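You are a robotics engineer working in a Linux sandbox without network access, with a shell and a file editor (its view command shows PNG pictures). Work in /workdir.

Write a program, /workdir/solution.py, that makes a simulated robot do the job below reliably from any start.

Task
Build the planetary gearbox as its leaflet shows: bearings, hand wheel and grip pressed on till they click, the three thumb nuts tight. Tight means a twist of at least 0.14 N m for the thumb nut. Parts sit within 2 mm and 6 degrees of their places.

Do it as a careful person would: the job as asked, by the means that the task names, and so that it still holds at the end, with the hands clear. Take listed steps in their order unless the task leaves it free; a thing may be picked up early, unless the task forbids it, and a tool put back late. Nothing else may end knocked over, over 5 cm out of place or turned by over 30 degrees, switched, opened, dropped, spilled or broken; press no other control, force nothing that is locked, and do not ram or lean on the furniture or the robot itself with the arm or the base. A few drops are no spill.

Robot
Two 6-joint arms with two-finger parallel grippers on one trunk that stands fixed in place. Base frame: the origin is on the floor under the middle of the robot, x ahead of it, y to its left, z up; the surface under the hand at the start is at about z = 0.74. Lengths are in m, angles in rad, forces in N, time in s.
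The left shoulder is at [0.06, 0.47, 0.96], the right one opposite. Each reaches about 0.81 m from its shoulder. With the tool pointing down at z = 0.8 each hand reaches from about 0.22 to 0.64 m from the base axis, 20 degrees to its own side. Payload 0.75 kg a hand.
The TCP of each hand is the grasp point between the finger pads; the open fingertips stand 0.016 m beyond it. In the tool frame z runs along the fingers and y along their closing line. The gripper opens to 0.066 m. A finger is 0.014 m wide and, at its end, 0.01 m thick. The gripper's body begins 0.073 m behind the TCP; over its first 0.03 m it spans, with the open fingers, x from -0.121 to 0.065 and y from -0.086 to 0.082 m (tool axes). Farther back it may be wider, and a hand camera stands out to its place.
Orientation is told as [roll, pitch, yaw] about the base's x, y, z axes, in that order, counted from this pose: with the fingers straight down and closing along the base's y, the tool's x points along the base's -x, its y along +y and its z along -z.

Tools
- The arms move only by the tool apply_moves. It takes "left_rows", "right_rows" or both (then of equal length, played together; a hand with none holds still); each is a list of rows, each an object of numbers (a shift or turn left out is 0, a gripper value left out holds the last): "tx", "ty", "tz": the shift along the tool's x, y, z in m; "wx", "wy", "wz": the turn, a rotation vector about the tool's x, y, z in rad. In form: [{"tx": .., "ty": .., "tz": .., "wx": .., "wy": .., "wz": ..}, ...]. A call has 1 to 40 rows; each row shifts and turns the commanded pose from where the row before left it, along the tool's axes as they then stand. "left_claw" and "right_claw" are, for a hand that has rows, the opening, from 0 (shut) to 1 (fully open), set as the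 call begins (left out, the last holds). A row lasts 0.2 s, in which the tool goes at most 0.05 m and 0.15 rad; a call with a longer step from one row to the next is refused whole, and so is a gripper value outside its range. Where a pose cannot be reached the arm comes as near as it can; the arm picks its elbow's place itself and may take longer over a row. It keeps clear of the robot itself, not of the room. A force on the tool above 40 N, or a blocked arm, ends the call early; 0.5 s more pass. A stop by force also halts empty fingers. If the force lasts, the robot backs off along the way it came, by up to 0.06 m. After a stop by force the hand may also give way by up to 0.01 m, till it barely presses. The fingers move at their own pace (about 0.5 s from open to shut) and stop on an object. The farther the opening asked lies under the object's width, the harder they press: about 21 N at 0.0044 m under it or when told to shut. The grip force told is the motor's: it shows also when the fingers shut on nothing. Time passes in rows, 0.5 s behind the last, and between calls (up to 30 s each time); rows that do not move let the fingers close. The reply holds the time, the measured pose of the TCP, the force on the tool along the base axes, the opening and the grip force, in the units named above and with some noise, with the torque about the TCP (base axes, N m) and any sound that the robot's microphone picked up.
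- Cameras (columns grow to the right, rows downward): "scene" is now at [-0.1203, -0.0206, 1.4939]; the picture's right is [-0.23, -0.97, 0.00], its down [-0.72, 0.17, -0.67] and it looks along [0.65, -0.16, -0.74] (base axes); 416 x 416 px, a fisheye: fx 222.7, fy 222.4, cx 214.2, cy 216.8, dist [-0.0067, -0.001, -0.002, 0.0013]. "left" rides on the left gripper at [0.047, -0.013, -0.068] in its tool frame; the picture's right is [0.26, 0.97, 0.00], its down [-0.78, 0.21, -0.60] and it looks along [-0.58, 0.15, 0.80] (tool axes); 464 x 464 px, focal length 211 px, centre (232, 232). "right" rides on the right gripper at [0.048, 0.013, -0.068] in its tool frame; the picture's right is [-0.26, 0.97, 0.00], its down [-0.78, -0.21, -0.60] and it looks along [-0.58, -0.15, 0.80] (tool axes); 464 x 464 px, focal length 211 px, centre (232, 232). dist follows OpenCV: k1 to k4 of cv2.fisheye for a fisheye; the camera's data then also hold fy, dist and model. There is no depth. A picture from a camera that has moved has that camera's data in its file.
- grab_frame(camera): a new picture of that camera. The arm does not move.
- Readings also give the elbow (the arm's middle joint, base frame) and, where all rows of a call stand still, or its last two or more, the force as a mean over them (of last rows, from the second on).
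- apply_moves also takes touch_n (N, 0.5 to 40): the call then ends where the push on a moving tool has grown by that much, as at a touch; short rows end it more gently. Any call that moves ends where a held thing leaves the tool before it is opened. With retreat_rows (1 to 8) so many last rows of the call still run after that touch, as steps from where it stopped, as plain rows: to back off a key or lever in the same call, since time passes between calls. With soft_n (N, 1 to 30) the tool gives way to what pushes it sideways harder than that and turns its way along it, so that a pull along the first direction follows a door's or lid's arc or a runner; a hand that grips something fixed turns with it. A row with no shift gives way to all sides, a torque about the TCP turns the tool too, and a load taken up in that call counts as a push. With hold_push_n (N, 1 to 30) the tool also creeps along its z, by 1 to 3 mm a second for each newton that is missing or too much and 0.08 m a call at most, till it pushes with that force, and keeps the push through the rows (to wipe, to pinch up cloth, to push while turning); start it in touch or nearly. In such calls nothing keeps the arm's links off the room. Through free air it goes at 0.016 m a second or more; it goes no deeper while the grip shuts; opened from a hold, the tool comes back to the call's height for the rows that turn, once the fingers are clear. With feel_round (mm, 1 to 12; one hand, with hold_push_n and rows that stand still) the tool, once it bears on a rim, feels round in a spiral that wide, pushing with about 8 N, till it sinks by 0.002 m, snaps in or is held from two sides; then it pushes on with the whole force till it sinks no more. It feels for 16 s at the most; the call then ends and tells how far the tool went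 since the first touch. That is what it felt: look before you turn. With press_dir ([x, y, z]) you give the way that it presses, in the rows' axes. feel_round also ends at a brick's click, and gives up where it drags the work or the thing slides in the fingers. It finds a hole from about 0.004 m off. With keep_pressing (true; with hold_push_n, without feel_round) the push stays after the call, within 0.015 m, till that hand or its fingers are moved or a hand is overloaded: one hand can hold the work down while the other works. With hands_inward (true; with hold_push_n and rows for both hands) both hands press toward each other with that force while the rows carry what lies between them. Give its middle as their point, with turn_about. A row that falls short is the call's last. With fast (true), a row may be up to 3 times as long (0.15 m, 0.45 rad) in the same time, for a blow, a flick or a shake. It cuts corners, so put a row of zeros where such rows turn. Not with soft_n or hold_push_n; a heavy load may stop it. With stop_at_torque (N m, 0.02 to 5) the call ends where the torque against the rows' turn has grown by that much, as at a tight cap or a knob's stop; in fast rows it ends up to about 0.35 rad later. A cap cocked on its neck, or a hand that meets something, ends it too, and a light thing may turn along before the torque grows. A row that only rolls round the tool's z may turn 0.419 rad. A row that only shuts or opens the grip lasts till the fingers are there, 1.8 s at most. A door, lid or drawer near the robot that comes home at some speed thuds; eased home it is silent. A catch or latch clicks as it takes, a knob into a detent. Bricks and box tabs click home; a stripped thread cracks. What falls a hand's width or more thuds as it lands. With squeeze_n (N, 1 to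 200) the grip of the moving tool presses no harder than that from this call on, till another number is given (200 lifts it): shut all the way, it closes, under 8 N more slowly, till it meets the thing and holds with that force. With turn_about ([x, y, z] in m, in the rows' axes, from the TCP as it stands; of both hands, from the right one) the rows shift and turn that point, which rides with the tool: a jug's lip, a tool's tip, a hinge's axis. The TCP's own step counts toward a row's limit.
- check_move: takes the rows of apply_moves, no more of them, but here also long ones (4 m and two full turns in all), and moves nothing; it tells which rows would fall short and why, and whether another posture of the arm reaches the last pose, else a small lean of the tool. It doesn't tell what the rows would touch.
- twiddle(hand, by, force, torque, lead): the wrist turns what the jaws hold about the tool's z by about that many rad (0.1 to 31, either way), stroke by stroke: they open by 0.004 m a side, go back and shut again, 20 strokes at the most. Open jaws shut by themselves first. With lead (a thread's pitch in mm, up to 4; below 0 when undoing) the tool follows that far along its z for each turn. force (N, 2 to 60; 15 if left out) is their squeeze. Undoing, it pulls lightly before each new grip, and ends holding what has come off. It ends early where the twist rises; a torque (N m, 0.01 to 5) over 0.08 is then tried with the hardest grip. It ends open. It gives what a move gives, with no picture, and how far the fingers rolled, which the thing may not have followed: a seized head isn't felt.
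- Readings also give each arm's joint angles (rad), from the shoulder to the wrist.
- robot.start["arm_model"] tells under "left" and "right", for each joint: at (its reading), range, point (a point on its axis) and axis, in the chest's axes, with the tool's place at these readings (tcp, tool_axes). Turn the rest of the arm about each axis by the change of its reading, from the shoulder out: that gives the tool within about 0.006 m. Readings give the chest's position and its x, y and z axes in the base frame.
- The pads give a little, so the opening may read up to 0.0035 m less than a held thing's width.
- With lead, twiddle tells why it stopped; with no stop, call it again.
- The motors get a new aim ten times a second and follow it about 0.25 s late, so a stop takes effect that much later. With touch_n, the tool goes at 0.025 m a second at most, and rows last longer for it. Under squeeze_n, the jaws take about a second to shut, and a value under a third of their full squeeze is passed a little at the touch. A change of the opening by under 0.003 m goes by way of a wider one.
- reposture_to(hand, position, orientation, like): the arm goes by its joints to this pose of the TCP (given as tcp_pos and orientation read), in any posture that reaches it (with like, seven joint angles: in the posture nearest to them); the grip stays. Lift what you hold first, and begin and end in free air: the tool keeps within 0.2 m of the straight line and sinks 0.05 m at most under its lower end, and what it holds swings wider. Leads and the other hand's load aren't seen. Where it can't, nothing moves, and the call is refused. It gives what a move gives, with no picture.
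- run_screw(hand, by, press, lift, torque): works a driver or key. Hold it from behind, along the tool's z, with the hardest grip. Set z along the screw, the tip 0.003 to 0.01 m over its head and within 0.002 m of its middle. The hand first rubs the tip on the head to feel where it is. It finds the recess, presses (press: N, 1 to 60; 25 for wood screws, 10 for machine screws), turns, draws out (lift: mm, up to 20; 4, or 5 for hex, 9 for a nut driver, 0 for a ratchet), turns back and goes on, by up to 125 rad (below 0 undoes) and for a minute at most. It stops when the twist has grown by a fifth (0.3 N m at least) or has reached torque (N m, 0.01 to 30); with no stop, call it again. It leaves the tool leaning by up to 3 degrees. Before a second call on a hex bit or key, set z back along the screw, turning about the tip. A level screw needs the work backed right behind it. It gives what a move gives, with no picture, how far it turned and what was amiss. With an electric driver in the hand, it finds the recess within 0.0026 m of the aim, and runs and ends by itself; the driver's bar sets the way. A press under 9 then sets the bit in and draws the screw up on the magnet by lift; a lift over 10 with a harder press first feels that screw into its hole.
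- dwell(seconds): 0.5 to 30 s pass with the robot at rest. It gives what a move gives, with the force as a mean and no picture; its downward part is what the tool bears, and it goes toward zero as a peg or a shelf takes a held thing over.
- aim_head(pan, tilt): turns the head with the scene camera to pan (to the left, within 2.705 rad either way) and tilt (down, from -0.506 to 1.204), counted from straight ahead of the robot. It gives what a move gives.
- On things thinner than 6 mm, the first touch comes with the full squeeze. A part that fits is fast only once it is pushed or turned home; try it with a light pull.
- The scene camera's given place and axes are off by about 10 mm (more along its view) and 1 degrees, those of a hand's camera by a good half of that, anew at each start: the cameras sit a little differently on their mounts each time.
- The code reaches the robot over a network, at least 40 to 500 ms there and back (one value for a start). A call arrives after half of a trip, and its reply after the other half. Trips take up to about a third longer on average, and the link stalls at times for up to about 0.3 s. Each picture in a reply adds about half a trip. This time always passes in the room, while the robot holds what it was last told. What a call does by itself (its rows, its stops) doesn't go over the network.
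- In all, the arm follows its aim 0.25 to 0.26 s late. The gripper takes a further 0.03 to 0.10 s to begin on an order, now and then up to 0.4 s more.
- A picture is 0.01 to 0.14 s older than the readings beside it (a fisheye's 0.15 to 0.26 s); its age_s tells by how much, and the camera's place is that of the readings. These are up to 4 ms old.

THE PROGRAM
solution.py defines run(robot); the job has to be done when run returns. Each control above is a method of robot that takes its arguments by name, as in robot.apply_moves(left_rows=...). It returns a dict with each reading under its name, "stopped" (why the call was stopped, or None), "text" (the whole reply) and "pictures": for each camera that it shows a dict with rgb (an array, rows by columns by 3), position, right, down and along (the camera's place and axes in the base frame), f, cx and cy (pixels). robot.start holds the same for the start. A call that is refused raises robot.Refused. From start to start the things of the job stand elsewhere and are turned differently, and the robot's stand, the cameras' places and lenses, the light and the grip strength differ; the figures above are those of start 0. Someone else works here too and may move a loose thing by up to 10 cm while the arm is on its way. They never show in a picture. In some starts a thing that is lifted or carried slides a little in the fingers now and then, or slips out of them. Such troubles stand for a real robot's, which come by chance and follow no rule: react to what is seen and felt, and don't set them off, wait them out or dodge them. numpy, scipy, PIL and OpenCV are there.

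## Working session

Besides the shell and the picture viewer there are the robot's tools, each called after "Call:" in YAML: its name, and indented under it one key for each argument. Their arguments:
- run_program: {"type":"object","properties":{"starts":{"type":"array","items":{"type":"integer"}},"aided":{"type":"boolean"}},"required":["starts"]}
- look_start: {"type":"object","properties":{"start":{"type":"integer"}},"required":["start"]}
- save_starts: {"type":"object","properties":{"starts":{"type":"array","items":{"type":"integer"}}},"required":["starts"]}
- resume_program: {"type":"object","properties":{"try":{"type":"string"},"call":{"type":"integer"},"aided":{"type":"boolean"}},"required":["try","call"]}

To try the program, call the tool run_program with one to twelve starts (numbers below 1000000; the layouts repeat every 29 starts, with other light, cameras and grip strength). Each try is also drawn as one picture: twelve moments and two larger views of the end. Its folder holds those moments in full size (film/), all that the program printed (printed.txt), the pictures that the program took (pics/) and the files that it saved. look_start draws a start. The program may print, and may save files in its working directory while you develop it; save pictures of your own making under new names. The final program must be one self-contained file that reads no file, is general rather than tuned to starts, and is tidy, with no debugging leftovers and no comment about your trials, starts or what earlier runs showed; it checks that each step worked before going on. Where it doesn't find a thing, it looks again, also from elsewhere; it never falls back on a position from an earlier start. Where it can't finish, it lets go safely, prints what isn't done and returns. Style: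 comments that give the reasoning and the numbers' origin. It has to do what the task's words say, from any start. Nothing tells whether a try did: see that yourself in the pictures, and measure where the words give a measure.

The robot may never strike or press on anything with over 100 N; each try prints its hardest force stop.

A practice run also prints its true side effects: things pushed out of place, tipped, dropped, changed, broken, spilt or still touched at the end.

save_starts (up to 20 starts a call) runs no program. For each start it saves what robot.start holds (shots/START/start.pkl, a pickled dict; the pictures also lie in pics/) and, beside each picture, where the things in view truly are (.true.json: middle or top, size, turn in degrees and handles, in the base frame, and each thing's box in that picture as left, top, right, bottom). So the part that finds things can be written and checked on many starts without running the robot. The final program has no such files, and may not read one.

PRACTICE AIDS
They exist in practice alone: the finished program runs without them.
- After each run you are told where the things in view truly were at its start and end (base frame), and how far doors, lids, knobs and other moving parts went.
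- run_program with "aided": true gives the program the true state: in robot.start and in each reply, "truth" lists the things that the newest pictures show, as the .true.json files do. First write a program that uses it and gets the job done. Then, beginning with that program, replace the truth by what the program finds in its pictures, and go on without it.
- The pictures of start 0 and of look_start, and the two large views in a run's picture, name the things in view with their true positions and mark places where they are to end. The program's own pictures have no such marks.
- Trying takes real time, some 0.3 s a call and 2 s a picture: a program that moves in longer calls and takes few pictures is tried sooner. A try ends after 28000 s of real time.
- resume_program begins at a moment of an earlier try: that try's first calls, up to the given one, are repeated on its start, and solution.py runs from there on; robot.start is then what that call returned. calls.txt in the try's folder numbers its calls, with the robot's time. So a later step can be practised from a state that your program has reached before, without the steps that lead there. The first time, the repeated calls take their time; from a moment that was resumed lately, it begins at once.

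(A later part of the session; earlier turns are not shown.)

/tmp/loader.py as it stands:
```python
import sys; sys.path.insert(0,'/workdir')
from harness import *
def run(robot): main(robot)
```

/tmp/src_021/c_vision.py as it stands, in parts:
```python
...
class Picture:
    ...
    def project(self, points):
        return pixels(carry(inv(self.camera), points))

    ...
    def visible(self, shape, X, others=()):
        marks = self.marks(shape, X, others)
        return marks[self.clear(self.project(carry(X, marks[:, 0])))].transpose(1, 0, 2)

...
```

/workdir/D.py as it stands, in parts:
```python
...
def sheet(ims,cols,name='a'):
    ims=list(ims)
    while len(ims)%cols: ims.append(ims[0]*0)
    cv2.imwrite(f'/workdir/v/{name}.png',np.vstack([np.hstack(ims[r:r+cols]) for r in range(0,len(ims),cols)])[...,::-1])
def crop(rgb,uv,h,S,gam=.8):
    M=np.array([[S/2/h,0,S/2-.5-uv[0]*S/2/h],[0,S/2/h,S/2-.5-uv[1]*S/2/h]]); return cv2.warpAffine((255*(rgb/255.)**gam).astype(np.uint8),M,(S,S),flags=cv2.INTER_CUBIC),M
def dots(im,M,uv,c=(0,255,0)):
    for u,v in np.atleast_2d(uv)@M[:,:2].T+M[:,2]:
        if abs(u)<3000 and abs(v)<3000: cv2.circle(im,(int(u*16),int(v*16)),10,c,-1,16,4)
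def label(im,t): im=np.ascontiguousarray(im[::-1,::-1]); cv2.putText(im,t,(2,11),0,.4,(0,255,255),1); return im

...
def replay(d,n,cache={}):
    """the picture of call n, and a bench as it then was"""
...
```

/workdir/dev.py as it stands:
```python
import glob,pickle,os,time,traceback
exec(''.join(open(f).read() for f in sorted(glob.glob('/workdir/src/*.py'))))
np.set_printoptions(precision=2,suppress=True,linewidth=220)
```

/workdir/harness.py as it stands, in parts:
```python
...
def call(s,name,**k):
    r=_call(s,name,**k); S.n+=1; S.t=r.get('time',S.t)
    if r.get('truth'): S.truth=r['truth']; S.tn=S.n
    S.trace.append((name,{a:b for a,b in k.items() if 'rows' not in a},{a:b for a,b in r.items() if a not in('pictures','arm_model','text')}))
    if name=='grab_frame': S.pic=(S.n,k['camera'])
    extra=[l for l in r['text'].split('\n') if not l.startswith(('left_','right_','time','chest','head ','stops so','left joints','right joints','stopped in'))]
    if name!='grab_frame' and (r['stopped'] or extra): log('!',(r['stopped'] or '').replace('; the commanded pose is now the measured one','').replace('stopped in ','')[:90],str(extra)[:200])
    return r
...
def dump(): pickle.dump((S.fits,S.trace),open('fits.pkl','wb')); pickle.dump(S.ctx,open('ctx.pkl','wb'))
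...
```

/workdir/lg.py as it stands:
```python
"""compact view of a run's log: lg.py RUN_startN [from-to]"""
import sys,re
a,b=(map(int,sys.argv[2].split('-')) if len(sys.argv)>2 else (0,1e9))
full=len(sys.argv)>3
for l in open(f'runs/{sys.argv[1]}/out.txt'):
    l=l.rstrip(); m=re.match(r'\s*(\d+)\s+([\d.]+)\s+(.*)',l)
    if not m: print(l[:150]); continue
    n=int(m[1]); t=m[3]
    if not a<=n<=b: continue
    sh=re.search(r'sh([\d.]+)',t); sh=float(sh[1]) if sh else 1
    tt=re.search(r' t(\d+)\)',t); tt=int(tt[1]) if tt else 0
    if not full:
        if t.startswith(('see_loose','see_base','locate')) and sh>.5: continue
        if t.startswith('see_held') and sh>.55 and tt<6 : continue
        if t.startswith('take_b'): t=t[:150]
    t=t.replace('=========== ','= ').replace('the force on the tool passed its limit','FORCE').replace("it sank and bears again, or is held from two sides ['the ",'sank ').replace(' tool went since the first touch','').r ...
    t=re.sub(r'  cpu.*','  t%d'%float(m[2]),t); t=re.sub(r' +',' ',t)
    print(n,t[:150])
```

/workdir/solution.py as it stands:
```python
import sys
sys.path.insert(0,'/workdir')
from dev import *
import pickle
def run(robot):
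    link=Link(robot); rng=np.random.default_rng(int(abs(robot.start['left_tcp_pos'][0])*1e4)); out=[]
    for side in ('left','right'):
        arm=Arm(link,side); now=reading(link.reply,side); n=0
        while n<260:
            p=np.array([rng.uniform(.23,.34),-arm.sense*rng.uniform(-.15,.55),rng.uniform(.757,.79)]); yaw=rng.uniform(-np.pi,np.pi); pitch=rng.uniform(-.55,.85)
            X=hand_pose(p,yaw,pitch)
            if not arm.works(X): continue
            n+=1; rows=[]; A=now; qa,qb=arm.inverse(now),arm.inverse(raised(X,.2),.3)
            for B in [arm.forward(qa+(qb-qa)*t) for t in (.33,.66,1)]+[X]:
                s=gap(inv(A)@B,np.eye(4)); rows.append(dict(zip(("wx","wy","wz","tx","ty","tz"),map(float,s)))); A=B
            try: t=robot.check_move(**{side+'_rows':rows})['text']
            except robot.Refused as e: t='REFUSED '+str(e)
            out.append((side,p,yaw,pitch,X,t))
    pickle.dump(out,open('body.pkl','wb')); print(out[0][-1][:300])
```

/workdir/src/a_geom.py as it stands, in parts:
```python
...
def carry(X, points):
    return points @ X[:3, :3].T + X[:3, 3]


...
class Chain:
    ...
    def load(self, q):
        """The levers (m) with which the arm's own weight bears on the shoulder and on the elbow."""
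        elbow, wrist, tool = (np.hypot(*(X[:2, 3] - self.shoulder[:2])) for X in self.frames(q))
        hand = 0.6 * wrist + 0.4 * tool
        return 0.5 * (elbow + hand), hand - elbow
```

Call:
run_program:
  starts: [0,1,2]
  aided: true

```text
start 0: the program ran to its end; ended at 206 s after 520 calls; force stops 0; side effects: none; picture: runs/023_start0/film.png
truly, at the start (base frame, m): gearbox base middle [0.337, 0.11, 0.778], turned -1.0 degrees; sun gear middle [0.359, 0.411, 0.782], turned -165.0 degrees; planet gear middle [0.498, -0.356, 0.747], turned -103.0 degrees; planet gear middle [0.317, -0.112, 0.755], turned 61.0 degrees; planet gear middle [0.32, -0.041, 0.755], turned 6.0 degrees; ring gear middle [0.488, 0.398, 0.755], turned 21.0 degrees; three-armed carrier middle [0.536, 0.051, 0.753], turned 113.0 degrees; spacer middle [0.395, 0.252, 0.756], turned 24.0 degrees; spacer middle [0.494, -0.198, 0.756], turned 85.0 degrees; spacer middle [0.532, -0.127, 0.756], turned -100.0 degrees; spacer middle [0.439, -0.023, 0.756], turned 71.0 degrees; ball bearing middle [0.405, -0.034, 0.758], turned -89.0 degrees; ball bearing middle [0.405, -0.09, 0.758], turned -89.0 degrees; ball bearing middle [0.406, -0.146, 0.758], turned -89.0 degrees; ball bearing middle [0.407, -0.202, 0.758], turned -89.0 degrees; thumb nut middle [0.442, 0.256, 0.755], turned 124.0 degrees
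truly, at the end (base frame, m): gearbox base middle [0.337, 0.11, 0.778], turned -1.0 degrees; sun gear middle [0.359, 0.411, 0.782], turned -165.0 degrees; planet gear middle [0.498, -0.356, 0.747], turned -103.0 degrees; planet gear middle [0.317, -0.112, 0.755], turned 61.0 degrees; planet gear middle [0.32, -0.041, 0.755], turned 6.0 degrees; ring gear middle [0.488, 0.398, 0.755], turned 21.0 degrees; three-armed carrier middle [0.536, 0.051, 0.753], turned 113.0 degrees; spacer middle [0.395, 0.252, 0.756], turned 24.0 degrees; spacer middle [0.494, -0.198, 0.756], turned 85.0 degrees; spacer middle [0.532, -0.127, 0.756], turned -100.0 degrees; spacer middle [0.439, -0.023, 0.756], turned 71.0 degrees; ball bearing middle [0.405, -0.034, 0.758], turned -89.0 degrees; ball bearing middle [0.405, -0.09, 0.758], turned -89.0 degrees; ball bearing middle [0.406, -0.146, 0.758], turned -89.0 degrees; ball bearing middle [0.407, -0.202, 0.758], turned -89.0 degrees; thumb nut middle [0.442, 0.256, 0.755], turned 124.0 degrees
every row is in reach

start 1: the program ran to its end; ended at 29 s after 520 calls; force stops 0; side effects: none; picture: runs/023_start1/film.png
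truly, at the start (base frame, m): gearbox base middle [0.348, 0.022, 0.778], turned 83.0 degrees; sun gear middle [0.312, 0.276, 0.782], turned -4.0 degrees; planet gear middle [0.284, -0.167, 0.755], turned -148.0 degrees; planet gear middle [0.448, -0.361, 0.751], turned -63.0 degrees; planet gear middle [0.373, -0.351, 0.753], turned 96.0 degrees; ring gear middle [0.532, 0.245, 0.755], turned -157.0 degrees; three-armed carrier middle [0.514, -0.093, 0.753], turned 78.0 degrees; spacer middle [0.349, -0.252, 0.756], turned 152.0 degrees; spacer middle [0.555, 0.068, 0.756], turned -107.0 degrees; spacer middle [0.339, -0.188, 0.756], turned -73.0 degrees; ball bearing middle [0.41, -0.12, 0.758], turned -90.0 degrees; ball bearing middle [0.41, -0.176, 0.758], turned -90.0 degrees; ball bearing middle [0.41, -0.232, 0.758], turned -90.0 degrees; ball bearing middle [0.41, -0.288, 0.758], turned -90.0 degrees; thumb nut middle [0.548, 0.008, 0.755], turned 84.0 degrees; thumb nut middle [0.283, 0.35, 0.755], turned -92.0 degrees
truly, at the end (base frame, m): gearbox base middle [0.348, 0.022, 0.778], turned 83.0 degrees; sun gear middle [0.312, 0.276, 0.782], turned -4.0 degrees; planet gear middle [0.284, -0.167, 0.755], turned -148.0 degrees; planet gear middle [0.448, -0.361, 0.751], turned -63.0 degrees; planet gear middle [0.373, -0.351, 0.753], turned 96.0 degrees; ring gear middle [0.532, 0.245, 0.755], turned -157.0 degrees; three-armed carrier middle [0.514, -0.093, 0.753], turned 78.0 degrees; spacer middle [0.349, -0.252, 0.756], turned 152.0 degrees; spacer middle [0.555, 0.068, 0.756], turned -107.0 degrees; spacer middle [0.339, -0.188, 0.756], turned -73.0 degrees; ball bearing middle [0.41, -0.12, 0.758], turned -90.0 degrees; ball bearing middle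 [0.41, -0.176, 0.758], turned -90.0 degrees; ball bearing middle [0.41, -0.232, 0.758], turned -90.0 degrees; ball bearing middle [0.41, -0.288, 0.758], turned -90.0 degrees; thumb nut middle [0.548, 0.008, 0.755], turned 84.0 degrees; thumb nut middle [0.283, 0.35, 0.755], turned -92.0 degrees
every row is in reach

start 2: the program ran to its end; ended at 40 s after 520 calls; force stops 0; side effects: none; picture: runs/023_start2/film.png
truly, at the start (base frame, m): gearbox base middle [0.402, 0.216, 0.778], turned -91.0 degrees; sun gear middle [0.281, 0.272, 0.778], turned -81.0 degrees; planet gear middle [0.561, 0.28, 0.755], turned 13.0 degrees; planet gear middle [0.376, -0.051, 0.755], turned 92.0 degrees; planet gear middle [0.479, -0.162, 0.747], turned 165.0 degrees; ring gear middle [0.544, 0.413, 0.755], turned -91.0 degrees; three-armed carrier middle [0.578, -0.085, 0.753], turned -60.0 degrees; spacer middle [0.354, 0.317, 0.756], turned -168.0 degrees; spacer middle [0.261, 0.008, 0.748], turned -133.0 degrees; spacer middle [0.322, 0.082, 0.756], turned 110.0 degrees; ball bearing middle [0.424, 0.091, 0.758], turned -91.0 degrees; ball bearing middle [0.423, 0.035, 0.758], turned -91.0 degrees; ball bearing middle [0.421, -0.021, 0.758], turned -91.0 degrees; ball bearing middle [0.42, -0.077, 0.758], turned -91.0 degrees; thumb nut middle [0.546, 0.52, 0.755], turned -7.0 degrees; thumb nut middle [0.47, 0.539, 0.755], turned -18.0 degrees
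truly, at the end (base frame, m): gearbox base middle [0.402, 0.216, 0.778], turned -91.0 degrees; sun gear middle [0.281, 0.272, 0.778], turned -81.0 degrees; planet gear middle [0.561, 0.28, 0.755], turned 13.0 degrees; planet gear middle [0.376, -0.051, 0.755], turned 92.0 degrees; planet gear middle [0.479, -0.162, 0.747], turned 165.0 degrees; ring gear middle [0.544, 0.413, 0.755], turned -91.0 degrees; three-armed carrier middle [0.578, -0.085, 0.753], turned -60.0 degrees; spacer middle [0.354, 0.317, 0.756], turned -168.0 degrees; spacer middle [0.261, 0.008, 0.748], turned -133.0 degrees; spacer middle [0.322, 0.082, 0.756], turned 110.0 degrees; ball bearing middle [0.424, 0.091, 0.758], turned -91.0 degrees; ball bearing middle [0.423, 0.035, 0.758], turned -91.0 degrees; ball bearing middle [0.421, -0.021, 0.758], turned -91.0 degrees; ball bearing middle [0.42, -0.077, 0.758], turned -91.0 degrees; thumb nut middle [0.546, 0.52, 0.755], turned -7.0 degrees; thumb nut middle [0.47, 0.539, 0.755], turned -18.0 degrees
every row is in reach
```

```bash
cd /workdir; cp /tmp/loader.py solution.py; cat > t_b.py <<'E'
from dev import *
import glob,re,collections
D=sum([pickle.load(open(f,'rb')) for f in glob.glob('runs/023_start*/body.pkl')],[])
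print(collections.Counter(re.sub(r'[\d.]+ (m|rad)','#',t)[:130] for *_,t in D).most_common(5))
bad=np.array(["row 4" in t and "body" in t for *_,t in D]); ok=np.array([t.startswith('every') for *_,t in D]); print(bad.sum(),ok.sum(),len(D))
X=np.array([d[4] for d in D]); keep=bad|ok; X=X[keep]; bad=bad[keep]; side=np.array([d[0] for d in D])[keep]
pickle.dump((X,bad,side),open('/tmp/body.pkl','wb'))
# best single feature: x of a point on the tool
best=[]
for px in np.arange(-.12,.13,.02):
  for pz in np.arange(-.3,0.01,.02):
    P=X[:,:3,:3]@np.array([px,0,pz])+X[:,:3,3]; f=P[:,0]; th=np.sort(f); err=[((f<t)!=bad).sum() for t in th[:400]]; best.append((min(err),px,pz,th[np.argmin(err)]))
print(np.array(sorted(best)[:5]))
for lo in np.arange(-.55,.55,.1):
    m=(X[:,1,3]>lo)&(X[:,1,3]<lo+.1); W=X[:,:3,3]-X[:,:3,2]*.2
    print('%.2f'%lo,m.sum(),(bad&m).sum(),'max TCP x bad %.3f'%X[bad&m,0,3].max(initial=0),'wrist x: bad max %.3f ok min %.3f'%(W[bad&m,0].max(initial=0),W[~bad&m,0].min(initial=1)))
E
python3 t_b.py
```

```text
[('every row is in reach', 1216), ("right hand would fall short: row 4 (row 4: the arm would meet the robot's body; short by # and #; no clear posture reaches the las", 115), ("left hand would fall short: row 4 (row 4: the arm would meet the robot's body; short by # and #; no clear posture reaches the last", 91), ('left hand would fall short: row 3, 4 (row 3: the arm would meet the other arm; short by # and #; another posture of the arm reache', 48), ('left hand would fall short: row 2, 3, 4 (row 2: the arm would meet the other arm; short by # and #; another posture of the arm rea', 35)]
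210 1216 1560
[[106.     0.    -0.08   0.24]
 [106.     0.    -0.06   0.24]
 [114.     0.    -0.1    0.23]
 [117.    -0.02  -0.14   0.23]
 [118.    -0.02  -0.1    0.24]]
-0.55 100 14 max TCP x bad 0.273 wrist x: bad max 0.252 ok min 0.215
-0.45 108 17 max TCP x bad 0.285 wrist x: bad max 0.251 ok min 0.203
-0.35 127 23 max TCP x bad 0.305 wrist x: bad max 0.254 ok min 0.186
-0.25 132 18 max TCP x bad 0.300 wrist x: bad max 0.256 ok min 0.191
-0.15 132 21 max TCP x bad 0.328 wrist x: bad max 0.253 ok min 0.160
-0.05 199 31 max TCP x bad 0.306 wrist x: bad max 0.247 ok min 0.149
0.05 153 24 max TCP x bad 0.300 wrist x: bad max 0.250 ok min 0.162
0.15 114 17 max TCP x bad 0.324 wrist x: bad max 0.272 ok min 0.151
0.25 137 15 max TCP x bad 0.290 wrist x: bad max 0.249 ok min 0.168
0.35 108 16 max TCP x bad 0.278 wrist x: bad max 0.249 ok min 0.200
0.45 116 14 max TCP x bad 0.288 wrist x: bad max 0.260 ok min 0.218
```

```bash
cd /workdir; cat > t_b.py <<'E'
from dev import *
X,bad,side=pickle.load(open('/tmp/body.pkl','rb'))
def pts(P): return np.einsum('nij,kj->nki',X[:,:3,:3],P)+X[:,None,:3,3]
def rep(tag,f):
    th=np.sort(f); err=[((f<t)!=bad).sum() for t in th[:500]]; t=th[np.argmin(err)]
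    return min(err),tag,round(t,4),'safe %.4f costs %d'%(np.sort(f[bad])[-2],((f<np.sort(f[bad])[-2])&~bad).sum())
R=[]
for z0 in np.arange(.76,1.0,.01):
  for x0 in np.arange(.1,.22,.01):
    for nm,P in [('body',BODY)]+[(('pt',px,pz),np.array([[px,0,pz]])) for px in(-.04,-.02,0,.02) for pz in(-.06,-.08,-.1,-.12)]+[(('bar',px,pz,h),np.array([[px,y,pz] for y in(-h,0,h)])) for px in(-.04,-.02,0,.02) for pz in(-.06,-.08,-.1,-.12) for h in(.03,.06)]:
        W=pts(P); dx,dz=W[...,0]-x0,W[...,2]-z0
        f=(np.hypot(np.maximum(dx,0),np.maximum(dz,0))+np.minimum(0,np.maximum(dx,dz))).min(1)
        th=np.sort(f); t=th[bad.sum()]; R.append((((f<t)!=bad).sum(),nm,round(z0,2),round(x0,2),round(t,4),round(np.sort(f[bad])[-1],4),((f<np.sort(f[bad])[-1])&~bad).sum()))
R.sort(key=lambda r:r[0]); print(*R[:6],sep='\n'); print(*[r for r in R if r[1]=='body'][:3],sep='\n')
E
time python3 t_b.py
```

```text
(np.int64(72), ('bar', 0, -0.1, 0.03), np.float64(0.83), np.float64(0.1), np.float64(0.1243), np.float64(0.1889), np.int64(728))
(np.int64(72), ('bar', 0, -0.1, 0.03), np.float64(0.84), np.float64(0.14), np.float64(0.0838), np.float64(0.1478), np.int64(728))
(np.int64(72), ('bar', 0, -0.1, 0.03), np.float64(0.84), np.float64(0.15), np.float64(0.0747), np.float64(0.1379), np.int64(726))
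(np.int64(72), ('bar', 0, -0.1, 0.03), np.float64(0.85), np.float64(0.17), np.float64(0.0527), np.float64(0.1167), np.int64(731))
(np.int64(72), ('bar', 0, -0.1, 0.03), np.float64(0.85), np.float64(0.18), np.float64(0.044), np.float64(0.1068), np.int64(729))
(np.int64(74), ('bar', 0, -0.1, 0.03), np.float64(0.8), np.float64(0.11), np.float64(0.1278), np.float64(0.1868), np.int64(714))
(np.int64(116), 'body', np.float64(0.78), np.float64(0.13), np.float64(0.0402), np.float64(0.0767), np.int64(394))
(np.int64(116), 'body', np.float64(0.79), np.float64(0.13), np.float64(0.0347), np.float64(0.0673), np.int64(349))
(np.int64(116), 'body', np.float64(0.8), np.float64(0.14), np.float64(0.0228), np.float64(0.0544), np.int64(352))
real	0m35.625s
user	0m32.988s
sys	0m2.308s
```

```bash
cd /workdir; cat > t_b.py <<'E'
from dev import *
from scipy.optimize import minimize
X,bad,side=pickle.load(open('/tmp/body.pkl','rb')); m=X[:,0,3]<.34; X,bad,side=X[m],bad[m],side[m]
sg=np.where(side=='left',1,-1); rng=np.random.default_rng(0)
def f(p,K):
    P=p[2:2+4*K].reshape(K,4); Q=P[None,:,:3]*np.stack([sg*0+1,sg,sg*0+1],1)[:,None]
    W=np.einsum('nij,nkj->nki',X[:,:3,:3],Q)+X[:,None,:3,3]; dx,dz=W[...,0]-p[0],W[...,2]-p[1]
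    return (np.hypot(np.maximum(dx,0),np.maximum(dz,0))+np.minimum(0,np.maximum(dx,dz))-P[:,3]).min(1)
for K in (1,2,3,4):
    R=[]
    for t in range(7):
        p=np.r_[.15,.83,np.c_[rng.uniform(-.08,.06,K),rng.uniform(-.05,.05,K),rng.uniform(-.2,-.05,K),np.full(K,.05)].ravel()]
        for s in (.01,.002): p=minimize(lambda p:np.logaddexp(0,np.where(bad,1,-1)*f(p,K)/s).sum()*s,p,method='BFGS',options=dict(maxiter=60)).x
        R.append((((f(p,K)<0)!=bad).sum(),p))
    e,p=min(R,key=lambda r:r[0]); v=f(p,K); print(K,e,(p[:2]*1e3).round(),(p[2:].reshape(K,4)*1e3).round().tolist(),'worst bad',np.sort(v[bad])[-4:].round(3))
E
time python3 t_b.py
```

```text
1 93 [-2626. -2565.] [[-7.0, -0.0, -82.0, 4458.0]] worst bad [0.02 0.02 0.02 0.03]
2 62 [171. 777.] [[-114.0, -8.0, -76.0, 34.0], [2.0, 2.0, -62.0, 89.0]] worst bad [0.01 0.01 0.01 0.01]
3 45 [155. 815.] [[-113.0, -5.0, -118.0, 36.0], [1.0, 31.0, -85.0, 74.0], [0.0, -20.0, -77.0, 76.0]] worst bad [0.01 0.01 0.01 0.01]
4 40 [161. 821.] [[1.0, -21.0, -78.0, 68.0], [10.0, 71.0, -82.0, 30.0], [1.0, 25.0, -81.0, 67.0], [-107.0, -5.0, -120.0, 34.0]] worst bad [0.01 0.01 0.01 0.01]
real	1m34.706s
user	1m33.665s
sys	0m0.188s
```

```bash
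cd /workdir; cat > t_b.py <<'E'
from dev import *
X,bad,side=pickle.load(open('/tmp/body.pkl','rb'))
def dist(p):
    W=X[:,:3,:3]@np.array(p)+X[:,:3,3]; return np.hypot(np.maximum(W[:,0]-.16,0),np.maximum(W[:,2]-.82,0))
f=np.minimum(dist([0,0,-.07])-.085,dist([-.114,0,-.1])-.035)
for lo in np.arange(-.025,.03,.005): m=(f>lo)&(f<=lo+.005); print('%.3f'%lo,(bad&m).sum(),(~bad&m).sum())
print((bad&(f>.03)).sum(),(~bad&(f<-.025)).sum())
E
python3 t_b.py;  python3 lg.py 022_start45 590-640 1 | grep -v -E "^(the|Stop)" | cut -c1-130 | tail -22;  python3 lg.py 022_start45 1120-1220 1 | grep -v -E "^(the|Stop)" | cut -c1-130
```

```text
-0.025 16 1
-0.020 18 7
-0.015 28 10
-0.010 27 17
-0.005 27 38
0.000 14 44
0.005 11 47
0.010 2 53
0.015 1 52
0.020 0 66
0.025 0 59
0 1
592 sight [0.1 0. 1.1] t0.9 y24 sh1.00 T(335,16 r0 f49 y-96 t0)
600 ! ['heard: snap']
603 tamp 10 N felt 0.4
607 sight [ 0. 0.1 -0.2] t0.7 y24 sh1.00 T(335,16 r0 f48 y-96 t0)
607 build = thumb nut t896
614 locate [327.2 298.6 749.9] t16 sh1.00 sc0.98 T(-)
614 plan left lean0.20 z21.0
618 see_loose [324. 300.7 749.4] t5 sh0.91
621 see_loose [324.2 300.5 748.9] t5 sh0.86
626 see_held [-1.9 0.1 18.5] t0.4 f39.8 sh0.64 w23.3 T(-)
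630 see_held [-0.7 0.2 16.7] t1.5 f92.6 sh0.62 T(-)
635 see_held [-2.6 0.3 16.1] t13.6 f71.4 sh0.63 T(-)
635 recover
637 set_down
1122 locate [409.7 210.2 749.8] t1 sh0.90 sc0.97 T(-)
1122 plan left lean0.00 z19.3
1126 see_loose [409.7 210.4 750.3] t1 sh0.77
1129 see_loose [410. 210.3 748.9] t2 sh0.78
1133 see_held [ 2.4 0.4 17.7] t1.2 f35.9 sh0.86 w52.4 T(-)
1137 see_held [ 2.4 0.3 17.6] t0.9 f109.5 sh0.76 T(-)
1142 see_held [ 2.4 0.3 17.7] t0.3 f87.3 sh0.77 T(-)
1142 line_up [ 0.1 0.9 17.6] lean0.02 q2 1.10
1144 ! ['heard: snap']
1146 see_held [ 2.5 0.4 17.6] t0.7 f69.9 sh0.83 T(-)
1146 passes True gate10 [ 0.7 -0.1 0.4] F+2.8
1153 recover
1160 recover
1167 recover
1174 recover
1181 see_base [ 0. -0.1 0.8] 0.8 sh0.36
1181 sight [ 0.3 -0.5 0.2] t0.9 y47 sh0.80 T(-)
1181 build = grip t1806
1188 locate [ 411.5 -122.6 744. ] t0 sh0.46 sc0.54 T(-)
1199 locate [292.8 241.5 755.1] t90 sh0.71 sc0.59 T(-)
1203 locate [293.3 326.1 755.2] t90 sh0.74 sc0.59 T(-)
1203 plan left lean0.85 z19.0 cpu3.6
1207 see_loose [294.9 319.7 754.8] t92 sh0.54
1210 see_loose [295.4 317.1 754.2] t89 sh0.51
1212 see_loose [295.2 311.9 754.8] t89 sh0.42
1215 see_loose [295.4 308.5 754.9] t88 sh0.45
1220 recover
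```

```bash
cd /workdir; for s in 45 42 12; do n=$(grep -E "= grip" runs/022_start$s/out.txt | awk '{print $1}'); echo "# $s"; python3 lg.py 022_start$s $n-$((n+140)) 1 | grep -E "locate|search|plan|w1|w[0-9]" | cut -c1-110; done; cat > ov2.py <<'E'
"""ov2.py RUN_startN:call[:halfwidth] ... : crop about the call's last non-base fit, raw and overlaid"""
from D import *
ims=[]; S=int(os.environ.get('S',260)); SH={k.name:k for k in KINDS}
for a in sys.argv[1:]:
    d,n,*h=a.split(':'); n=int(n); d=os.environ.get('R','022')+'_start'+d if '_' not in d else d
    p,b,C,F,T=replay(d,n); F=[f for f in F if f[1]!='base']; _,tag,cam,name,X,share=F[-1]
    uv=p.project(carry(X,p.visible(SH[name].shape,X)[0])); im,M=crop(p.rgb,(uv.max(0)+uv.min(0))/2,float(h[0]) if h else float(os.environ.get('H',50)),S); raw=im.copy(); dots(im,M,uv)
    ims+=[label(raw,a)]*int(os.environ.get('RAW',1))+[label(im,'%s %s %.2f'%(a,tag,share))]*int(os.environ.get('OVL',1))
sheet(ims,min(int(os.environ.get('C',6)),len(ims)))
E
H=70 python3 ov2.py 45:1188 45:1199 45:1203 45:1215 42:1178 42:1202 2>&1 | tail -2
```

```text
# 45
1188 locate [ 411.5 -122.6 744. ] t0 sh0.46 sc0.54 T(-)
1199 locate [292.8 241.5 755.1] t90 sh0.71 sc0.59 T(-)
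1203 locate [293.3 326.1 755.2] t90 sh0.74 sc0.59 T(-)
1203 plan left lean0.85 z19.0 cpu3.6
1227 locate [292.9 284.3 755.2] t90 sh0.60 sc0.43 T(-)
1227 locate [292.5 328. 757.4] t90 sh0.68 sc0.59 T(-)
1242 locate [ 691.8 -489.2 748. ] t90 sh0.00 sc0.41 T(-)
1242 search
1306 locate [ 410.1 -233.3 772.7] t180 sh0.45 sc0.57 T(-)
1310 locate [ 614.4 -120.9 739.1] t4 sh0.67 sc0.55 T(611,-119 f-7 y-74 t0)
1310 plan right lean0.40 z19.0
1321 see_held [-4.9 0. 32.5] t2.1 f25.7 sh0.62 w14.9 T(614,-120 f35 y-74 t0)
# 42
1161 locate [ 408.8 -128.8 772.6] t180 sh0.55 sc0.54 T(-)
1168 locate [661.8 275.8 747.9] t90 sh0.50 sc0.60 T(-)
1172 locate [285.3 432. 756.5] t90 sh0.68 sc0.56 T(-)
1176 locate [286.6 347. 755.1] t90 sh0.82 sc0.56 T(-)
1176 plan left lean0.00 z17.6 cpu6.0
1196 locate [286.7 347.9 754.4] t90 sh0.79 sc0.55 T(-)
1196 plan left lean0.50 z18.9 cpu4.5
1223 locate [466.2 -84.6 745.7] t0 sh0.67 sc0.75 T(463,-88 f-0 y148 t0)
1223 plan right lean0.00 z23.1
1233 see_held [ 2.6 0.1 22.3] t0.7 f39.4 sh0.84 w15.0 T(463,-89 f40 y148 t0)
1247 locate [317.6 6.2 747.9] t0 sh0.63 sc0.76 T(-)
1247 plan left lean0.00 z24.0
1260 see_held [ 2.5 0.1 20. ] t2.4 f40.2 sh0.71 w14.7 T(-)
# 12
the fingers did not get down beside the planet gear
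1140 locate [290.4 382.4 756.6] t90 sh0.70 sc0.57 T(-)
1154 locate [289.8 289.2 760.6] t90 sh0.75 sc0.63 T(-)
1154 plan left lean0.80 z21.7 cpu7.8
1177 locate [525.3 -21.1 746.5] t0 sh0.76 sc0.72 T(521,-25 f-0 y76 t0)
1177 plan right lean0.40 z23.8
1187 see_held [ 8.5 0. 20.7] t8.2 f36.8 sh0.73 w14.8 T(519,-27 f36 y76 t1)
                                 ~~~^^^
KeyError: 1178
```

```bash
cd /workdir; H=80 OVL=0 S=300 C=5 python3 ov2.py 45:1188 45:1199 45:1203 45:1306 45:1310 42:1168 42:1176 42:1223 12:1154 12:1177 2>&1 | tail -2
```

```text
(no output)
```

View /workdir/v/a.png

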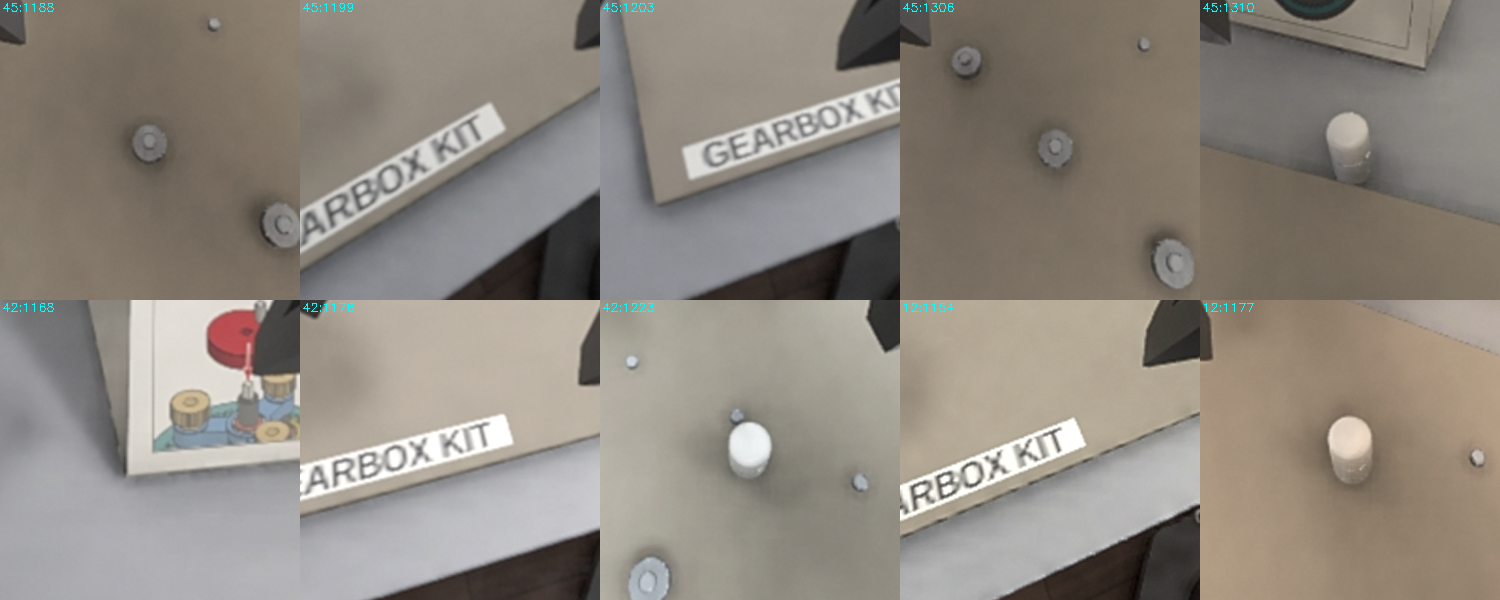

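```bash
cd /workdir; python3 lg.py 022_start17 415-1045 1 | grep -v -E "^(the|Stop|no )" | grep -v -E "see_loose|see_base|recover" | sed -E 's/see_held/held/; s/locate/loc/' | cut -c1-100 | head -120
```

```text
420 sight [-0.1 0.1 -0.5] t0.2 y56 sh0.96 T(447,39 r1 f12 y-84 t0)
420 build = spacer t709
424 loc [317.9 87. 747.5] t90 sh0.56 sc0.84 T(312,82 f-9 y-84 t90)
424 plan left lean0.80 z11.3 cpu9.2
432 ! ["left hand out of reach, approached as far as the arm can: row 3 (row 3: the arm would meet t
433 ! ["left hand out of reach, approached as far as the arm can: row 1 (row 1: the arm would meet t
440 loc [670.2 206.2 739.8] t1 sh0.67 sc0.84 T(668,206 f-8 y-121 t0)
440 plan left lean0.40 z11.0
453 held [-0.9 0.1 21.8] t36.5 f30.0 sh0.45 w13.0 T(669,206 f30 y-120 t1)
457 held [ 3.8 0.1 24. ] t19.7 f90.3 sh0.50 T(466,72 r39 f93 y15 t36)
461 held [ 4.7 0.1 22.5] t1.1 f71.7 sh0.50 T(465,73 r39 f73 y21 t56)
466 held [ 4.9 0.1 22.4] t1.0 f70.0 sh0.51 T(466,73 r40 f72 y21 t56)
466 line_up [-0.5 1. 41.9] lean0.58 q2 1.63
468 passes False gate34 [ 2.4 -0.5 33. ] F+7.4
471 held [ 1.1 -0. 26.3] t21.1 f80.6 sh0.64 T(471,71 r41 f84 y22 t56)
475 held [-0.2 0.2 28.6] t1.4 f68.9 sh0.77 T(462,79 r44 f69 y28 t77)
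477 set_down
481 held [ 0.1 0.2 28.3] t6.6 f25.0 sh0.71 T(530,350 f23 y173 t71)
488 loc [532.9 347.6 753.1] t90 sh0.42 sc0.93 T(525,348 f-1 y-180 t90)
488 plan left lean0.00 z17.5 cpu5.0
502 loc [ 368.8 -281.3 746.1] t0 sh0.82 sc0.83 T(369,-282 f0 y-129 t0)
502 plan right lean0.50 z18.9 cpu5.4
513 held [-1.9 -0.4 17.2] t2.8 f42.9 sh0.36 w12.7 T(369,-283 f41 y-130 t0)
517 held [-2.6 0. 19.5] t3.2 f87.9 sh0.32 T(463,74 r39 f86 y89 t3)
522 held [-3.4 0.5 21.8] t3.3 f65.3 sh0.48 T(468,67 r36 f65 y89 t5)
527 held [-16.5 0.7 15.6] t41.1 f74.6 sh0.41 T(465,67 r34 f76 y90 t7)
529 set_down
533 held [-16.5 0.7 15.6] t88.8 f28.0 sh0.25 T(358,111 f15 y-83 t53)
541 loc [ 638.3 -163.4 748.3] t1 sh0.72 sc0.97 T(636,-166 f0 y50 t0)
541 plan right lean0.50 z20.2
552 held [ 5. 0.1 16.5] t1.2 f41.9 sh0.69 w12.8 T(638,-168 f41 y49 t0)
556 held [ 5. 0. 16.5] t0.6 f90.4 sh0.77 T(461,68 r33 f89 y88 t1)
560 held [ 4.9 -0. 16.6] t0.7 f69.6 sh0.71 T(468,68 r37 f69 y87 t1)
560 line_up [-0.9 -0.5 42. ] lean0.48 q2 0.77
562 held [ 4.8 -0.1 16.7] t1.2 f56.6 sh0.76 T(468,68 r37 f56 y87 t1)
562 passes True gate34 [-0.1 0.2 29. ] F+0.9
569 sight [ 0.5 -0.1 0.4] t2.4 y55 sh0.41 T(469,68 r37 f27 y87 t0)
573 sight [-0.1 0.3 1.1] t4.3 y55 sh0.44 T(469,68 r37 f27 y87 t0)
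577 sight [ 0.2 -0.2 1.4] t3.4 y56 sh0.38 T(469,68 r37 f27 y87 t0)
593 tamp 5 N felt -0.9
597 sight [ 0. -0.4 -1. ] t2.0 y55 sh0.51 T(469,68 r37 f27 y87 t0)
601 sight [0.3 0.1 1.2] t1.9 y55 sh0.43 T(469,68 r37 f27 y87 t0)
605 sight [ 0.2 -0.8 0.5] t2.5 y55 sh0.58 T(469,68 r37 f27 y87 t0)
605 build = spacer t1062
609 loc [353.6 102.7 755.3] t90 sh0.50 sc0.90 T(359,108 f-1 y-26 t90)
609 plan left lean0.85 z19.0 cpu13.3
620 loc [356. 102. 756.2] t90 sh0.60 sc0.91 T(359,108 f-1 y-26 t90)
620 plan left lean0.85 z19.0 cpu13.9
635 held [-2.8 0.2 6.5] t129.5 f53.4 sh0.69 w12.8 T(358,106 f36 y-39 t90)
635 set_down
639 held [-2.8 0.2 6.5] t88.7 f39.7 sh0.46 T(519,257 f20 y126 t132)
647 loc [526.5 357.1 756.9] t90 sh0.55 sc0.92 T(525,348 f-1 y-180 t90)
647 plan left lean0.85 z19.0 cpu5.9
661 held [-4.4 -0.5 13.5] t124.5 f50.5 sh0.51 w12.7 T(526,349 f37 y-179 t90)
661 set_down
665 held [-4.7 0.4 16.9] t80.3 f34.2 sh0.42 T(528,304 f31 y-128 t125)
672 loc [525.9 253.3 748. ] t0 sh0.87 sc0.91 T(528,252 f0 y134 t180)
672 plan left lean0.00 z19.0
683 held [ 3.8 0.1 14. ] t0.4 f42.5 sh0.64 w12.6 T(528,255 f41 y129 t178)
687 held [ 3.6 0.1 14.3] t0.5 f95.2 sh0.82 T(406,41 r41 f94 y153 t178)
689 held [ 3.5 0.1 14.6] t0.5 f69.2 sh0.74 T(409,42 r38 f70 y153 t178)
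689 line_up [-0.5 0.3 41.8] lean0.01 q2 0.98
691 held [ 3.4 0.1 14.8] t0.6 f55.3 sh0.74 T(410,42 r37 f56 y153 t179)
691 passes True gate34 [ 0.2 0.3 27.8] F-0.8
698 sight [-0.1 0.2 16.6] t1.2 y55 sh0.46 T(410,41 r37 f27 y153 t180)
702 sight [ 0.1 -0. -1.4] t0.6 y55 sh0.59 T(410,41 r37 f27 y153 t180)
702 build = spacer t1253
706 loc [526.1 302.8 755. ] t90 sh0.58 sc0.91 T(522,306 f-1 y-119 t90)
706 plan left lean0.00 z17.5 cpu5.2
720 held [11.2 -0.4 9.2] t86.6 f50.5 sh0.53 w12.8 T(524,310 f41 y-119 t92)
720 set_down
724 held [11.1 -0.5 9.3] t89.4 f39.0 sh0.47 T(518,256 f28 y-121 t95)
732 loc [520.2 253. 754.7] t90 sh0.57 sc0.92 T(516,256 f-1 y-120 t90)
732 plan left lean0.00 z17.5 cpu5.1
743 held [11.8 0.6 8.8] t89.0 f49.4 sh0.58 w12.6 T(518,259 f39 y-119 t95)
743 set_down
747 held [11.8 0.6 8.8] t88.9 f37.0 sh0.59 T(534,303 f25 y-120 t95)
755 loc [539.3 302.2 754.1] t90 sh0.57 sc0.91 T(533,302 f-1 y-119 t90)
755 plan left lean0.00 z17.5 cpu5.4
766 held [10.6 -0.1 10. ] t86.8 f47.6 sh0.58 w12.8 T(535,304 f38 y-120 t93)
766 set_down
770 held [10.7 -0.1 9.9] t89.4 f36.7 sh0.57 T(516,259 f26 y-122 t96)
778 loc [521.6 257.5 754.4] t90 sh0.60 sc0.93 T(515,258 f-1 y-120 t90)
778 plan left lean0.00 z17.5 cpu5.6
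789 held [ 8.8 0.5 15.8] t72.8 f41.9 sh0.84 w12.9 T(514,262 f39 y-121 t86)
789 set_down
793 held [ 9.1 0.5 15.5] t84.0 f38.1 sh0.94 T(533,320 f33 y-122 t103)
800 loc [535.1 320. 754.6] t90 sh0.65 sc0.90 T(529,320 f-1 y-121 t90)
800 plan left lean0.00 z17.5 cpu5.9
811 held [10.6 -0. 9.6] t89.5 f47.3 sh0.61 w12.8 T(530,323 f37 y-118 t91)
811 set_down
815 held [10.7 0. 9.6] t89.3 f38.9 sh0.59 T(517,256 f28 y-120 t91)
826 loc [522. 252.3 754.1] t90 sh0.66 sc0.94 T(517,255 f-1 y-119 t90)
826 plan left lean0.00 z17.5 cpu3.5
838 held [10.4 0.8 6.7] t85.8 f50.5 sh0.57 w12.8 T(518,259 f40 y-119 t91)
838 set_down
842 held [10.3 0.7 6.8] t90.6 f41.2 sh0.60 T(532,306 f29 y-122 t96)
850 loc [536.3 297.3 754.5] t90 sh0.62 sc0.92 T(529,298 f-1 y-119 t90)
850 plan left lean0.00 z17.5 cpu3.9
860 ! row 1 (left hand): FORCE at 40 N (the readings are from a []
862 held [ 6.8 -0.6 17.3] t65.6 f42.3 sh0.35 w16.3 T(532,303 f-1 y-119 t90)
862 set_down
866 held [ 8.9 -0.2 16.2] t7.2 f23.8 sh0.55 T(532,303 f-1 y-119 t90)
877 loc [536.4 299.7 755.1] t90 sh0.60 sc0.95 T(532,303 f-1 y-119 t90)
877 plan left lean0.00 z17.5 cpu3.9
889 held [ 2.8 0.8 21. ] t71.3 f35.4 sh0.72 w12.7 T(536,308 f36 y-121 t90)
889 set_down
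893 held [ 3.3 0.6 19.8] t92.7 f38.7 sh0.72 T(497,260 f37 y-137 t110)
900 loc [497.6 258.6 754.2] t90 sh0.61 sc0.90 T(491,259 f-1 y-121 t90)
900 plan left lean0.00 z17.5 cpu3.9
911 held [10.7 0.3 6.2] t84.6 f48.5 sh0.58 w12.9 T(496,264 f39 y-121 t90)
911 set_down
915 held [10.2 -0.3 7.1] t89.7 f40.9 sh0.56 T(533,290 f30 y-132 t96)
923 loc [540.6 289.6 754.4] t90 sh0.61 sc0.90 T(534,290 f-1 y-120 t90)
923 plan left lean0.00 z17.5 cpu3.4
935 held [ 0.5 1.2 10.6] t68.0 f44.5 sh0.55 w12.6 T(537,292 f47 y61 t91)
935 set_down
939 held [ 0.9 1.2 10.2] t87.0 f37.6 sh0.72 T(497,260 f39 y66 t113)
950 loc [499.6 261.7 754.3] t90 sh0.57 sc0.89 T(494,262 f-1 y60 t90)
950 plan left lean0.00 z17.5 cpu4.3
```

```bash
cd /workdir; H=42 S=200 C=8 python3 ov2.py 17:453 17:513 17:517 17:527 17:635 17:661 17:789 17:889 17:935 17:552 15:527 15:531 15:541 15:577 36:1214 40:724 2>&1 | tail -2; python3 - <<'E'
import cv2
a=cv2.imread('/workdir/v/a.png'); cv2.imwrite('/workdir/v/a.png',(255*(a/255.)**.7).astype('uint8'))
E
```

```text
(no output)
```

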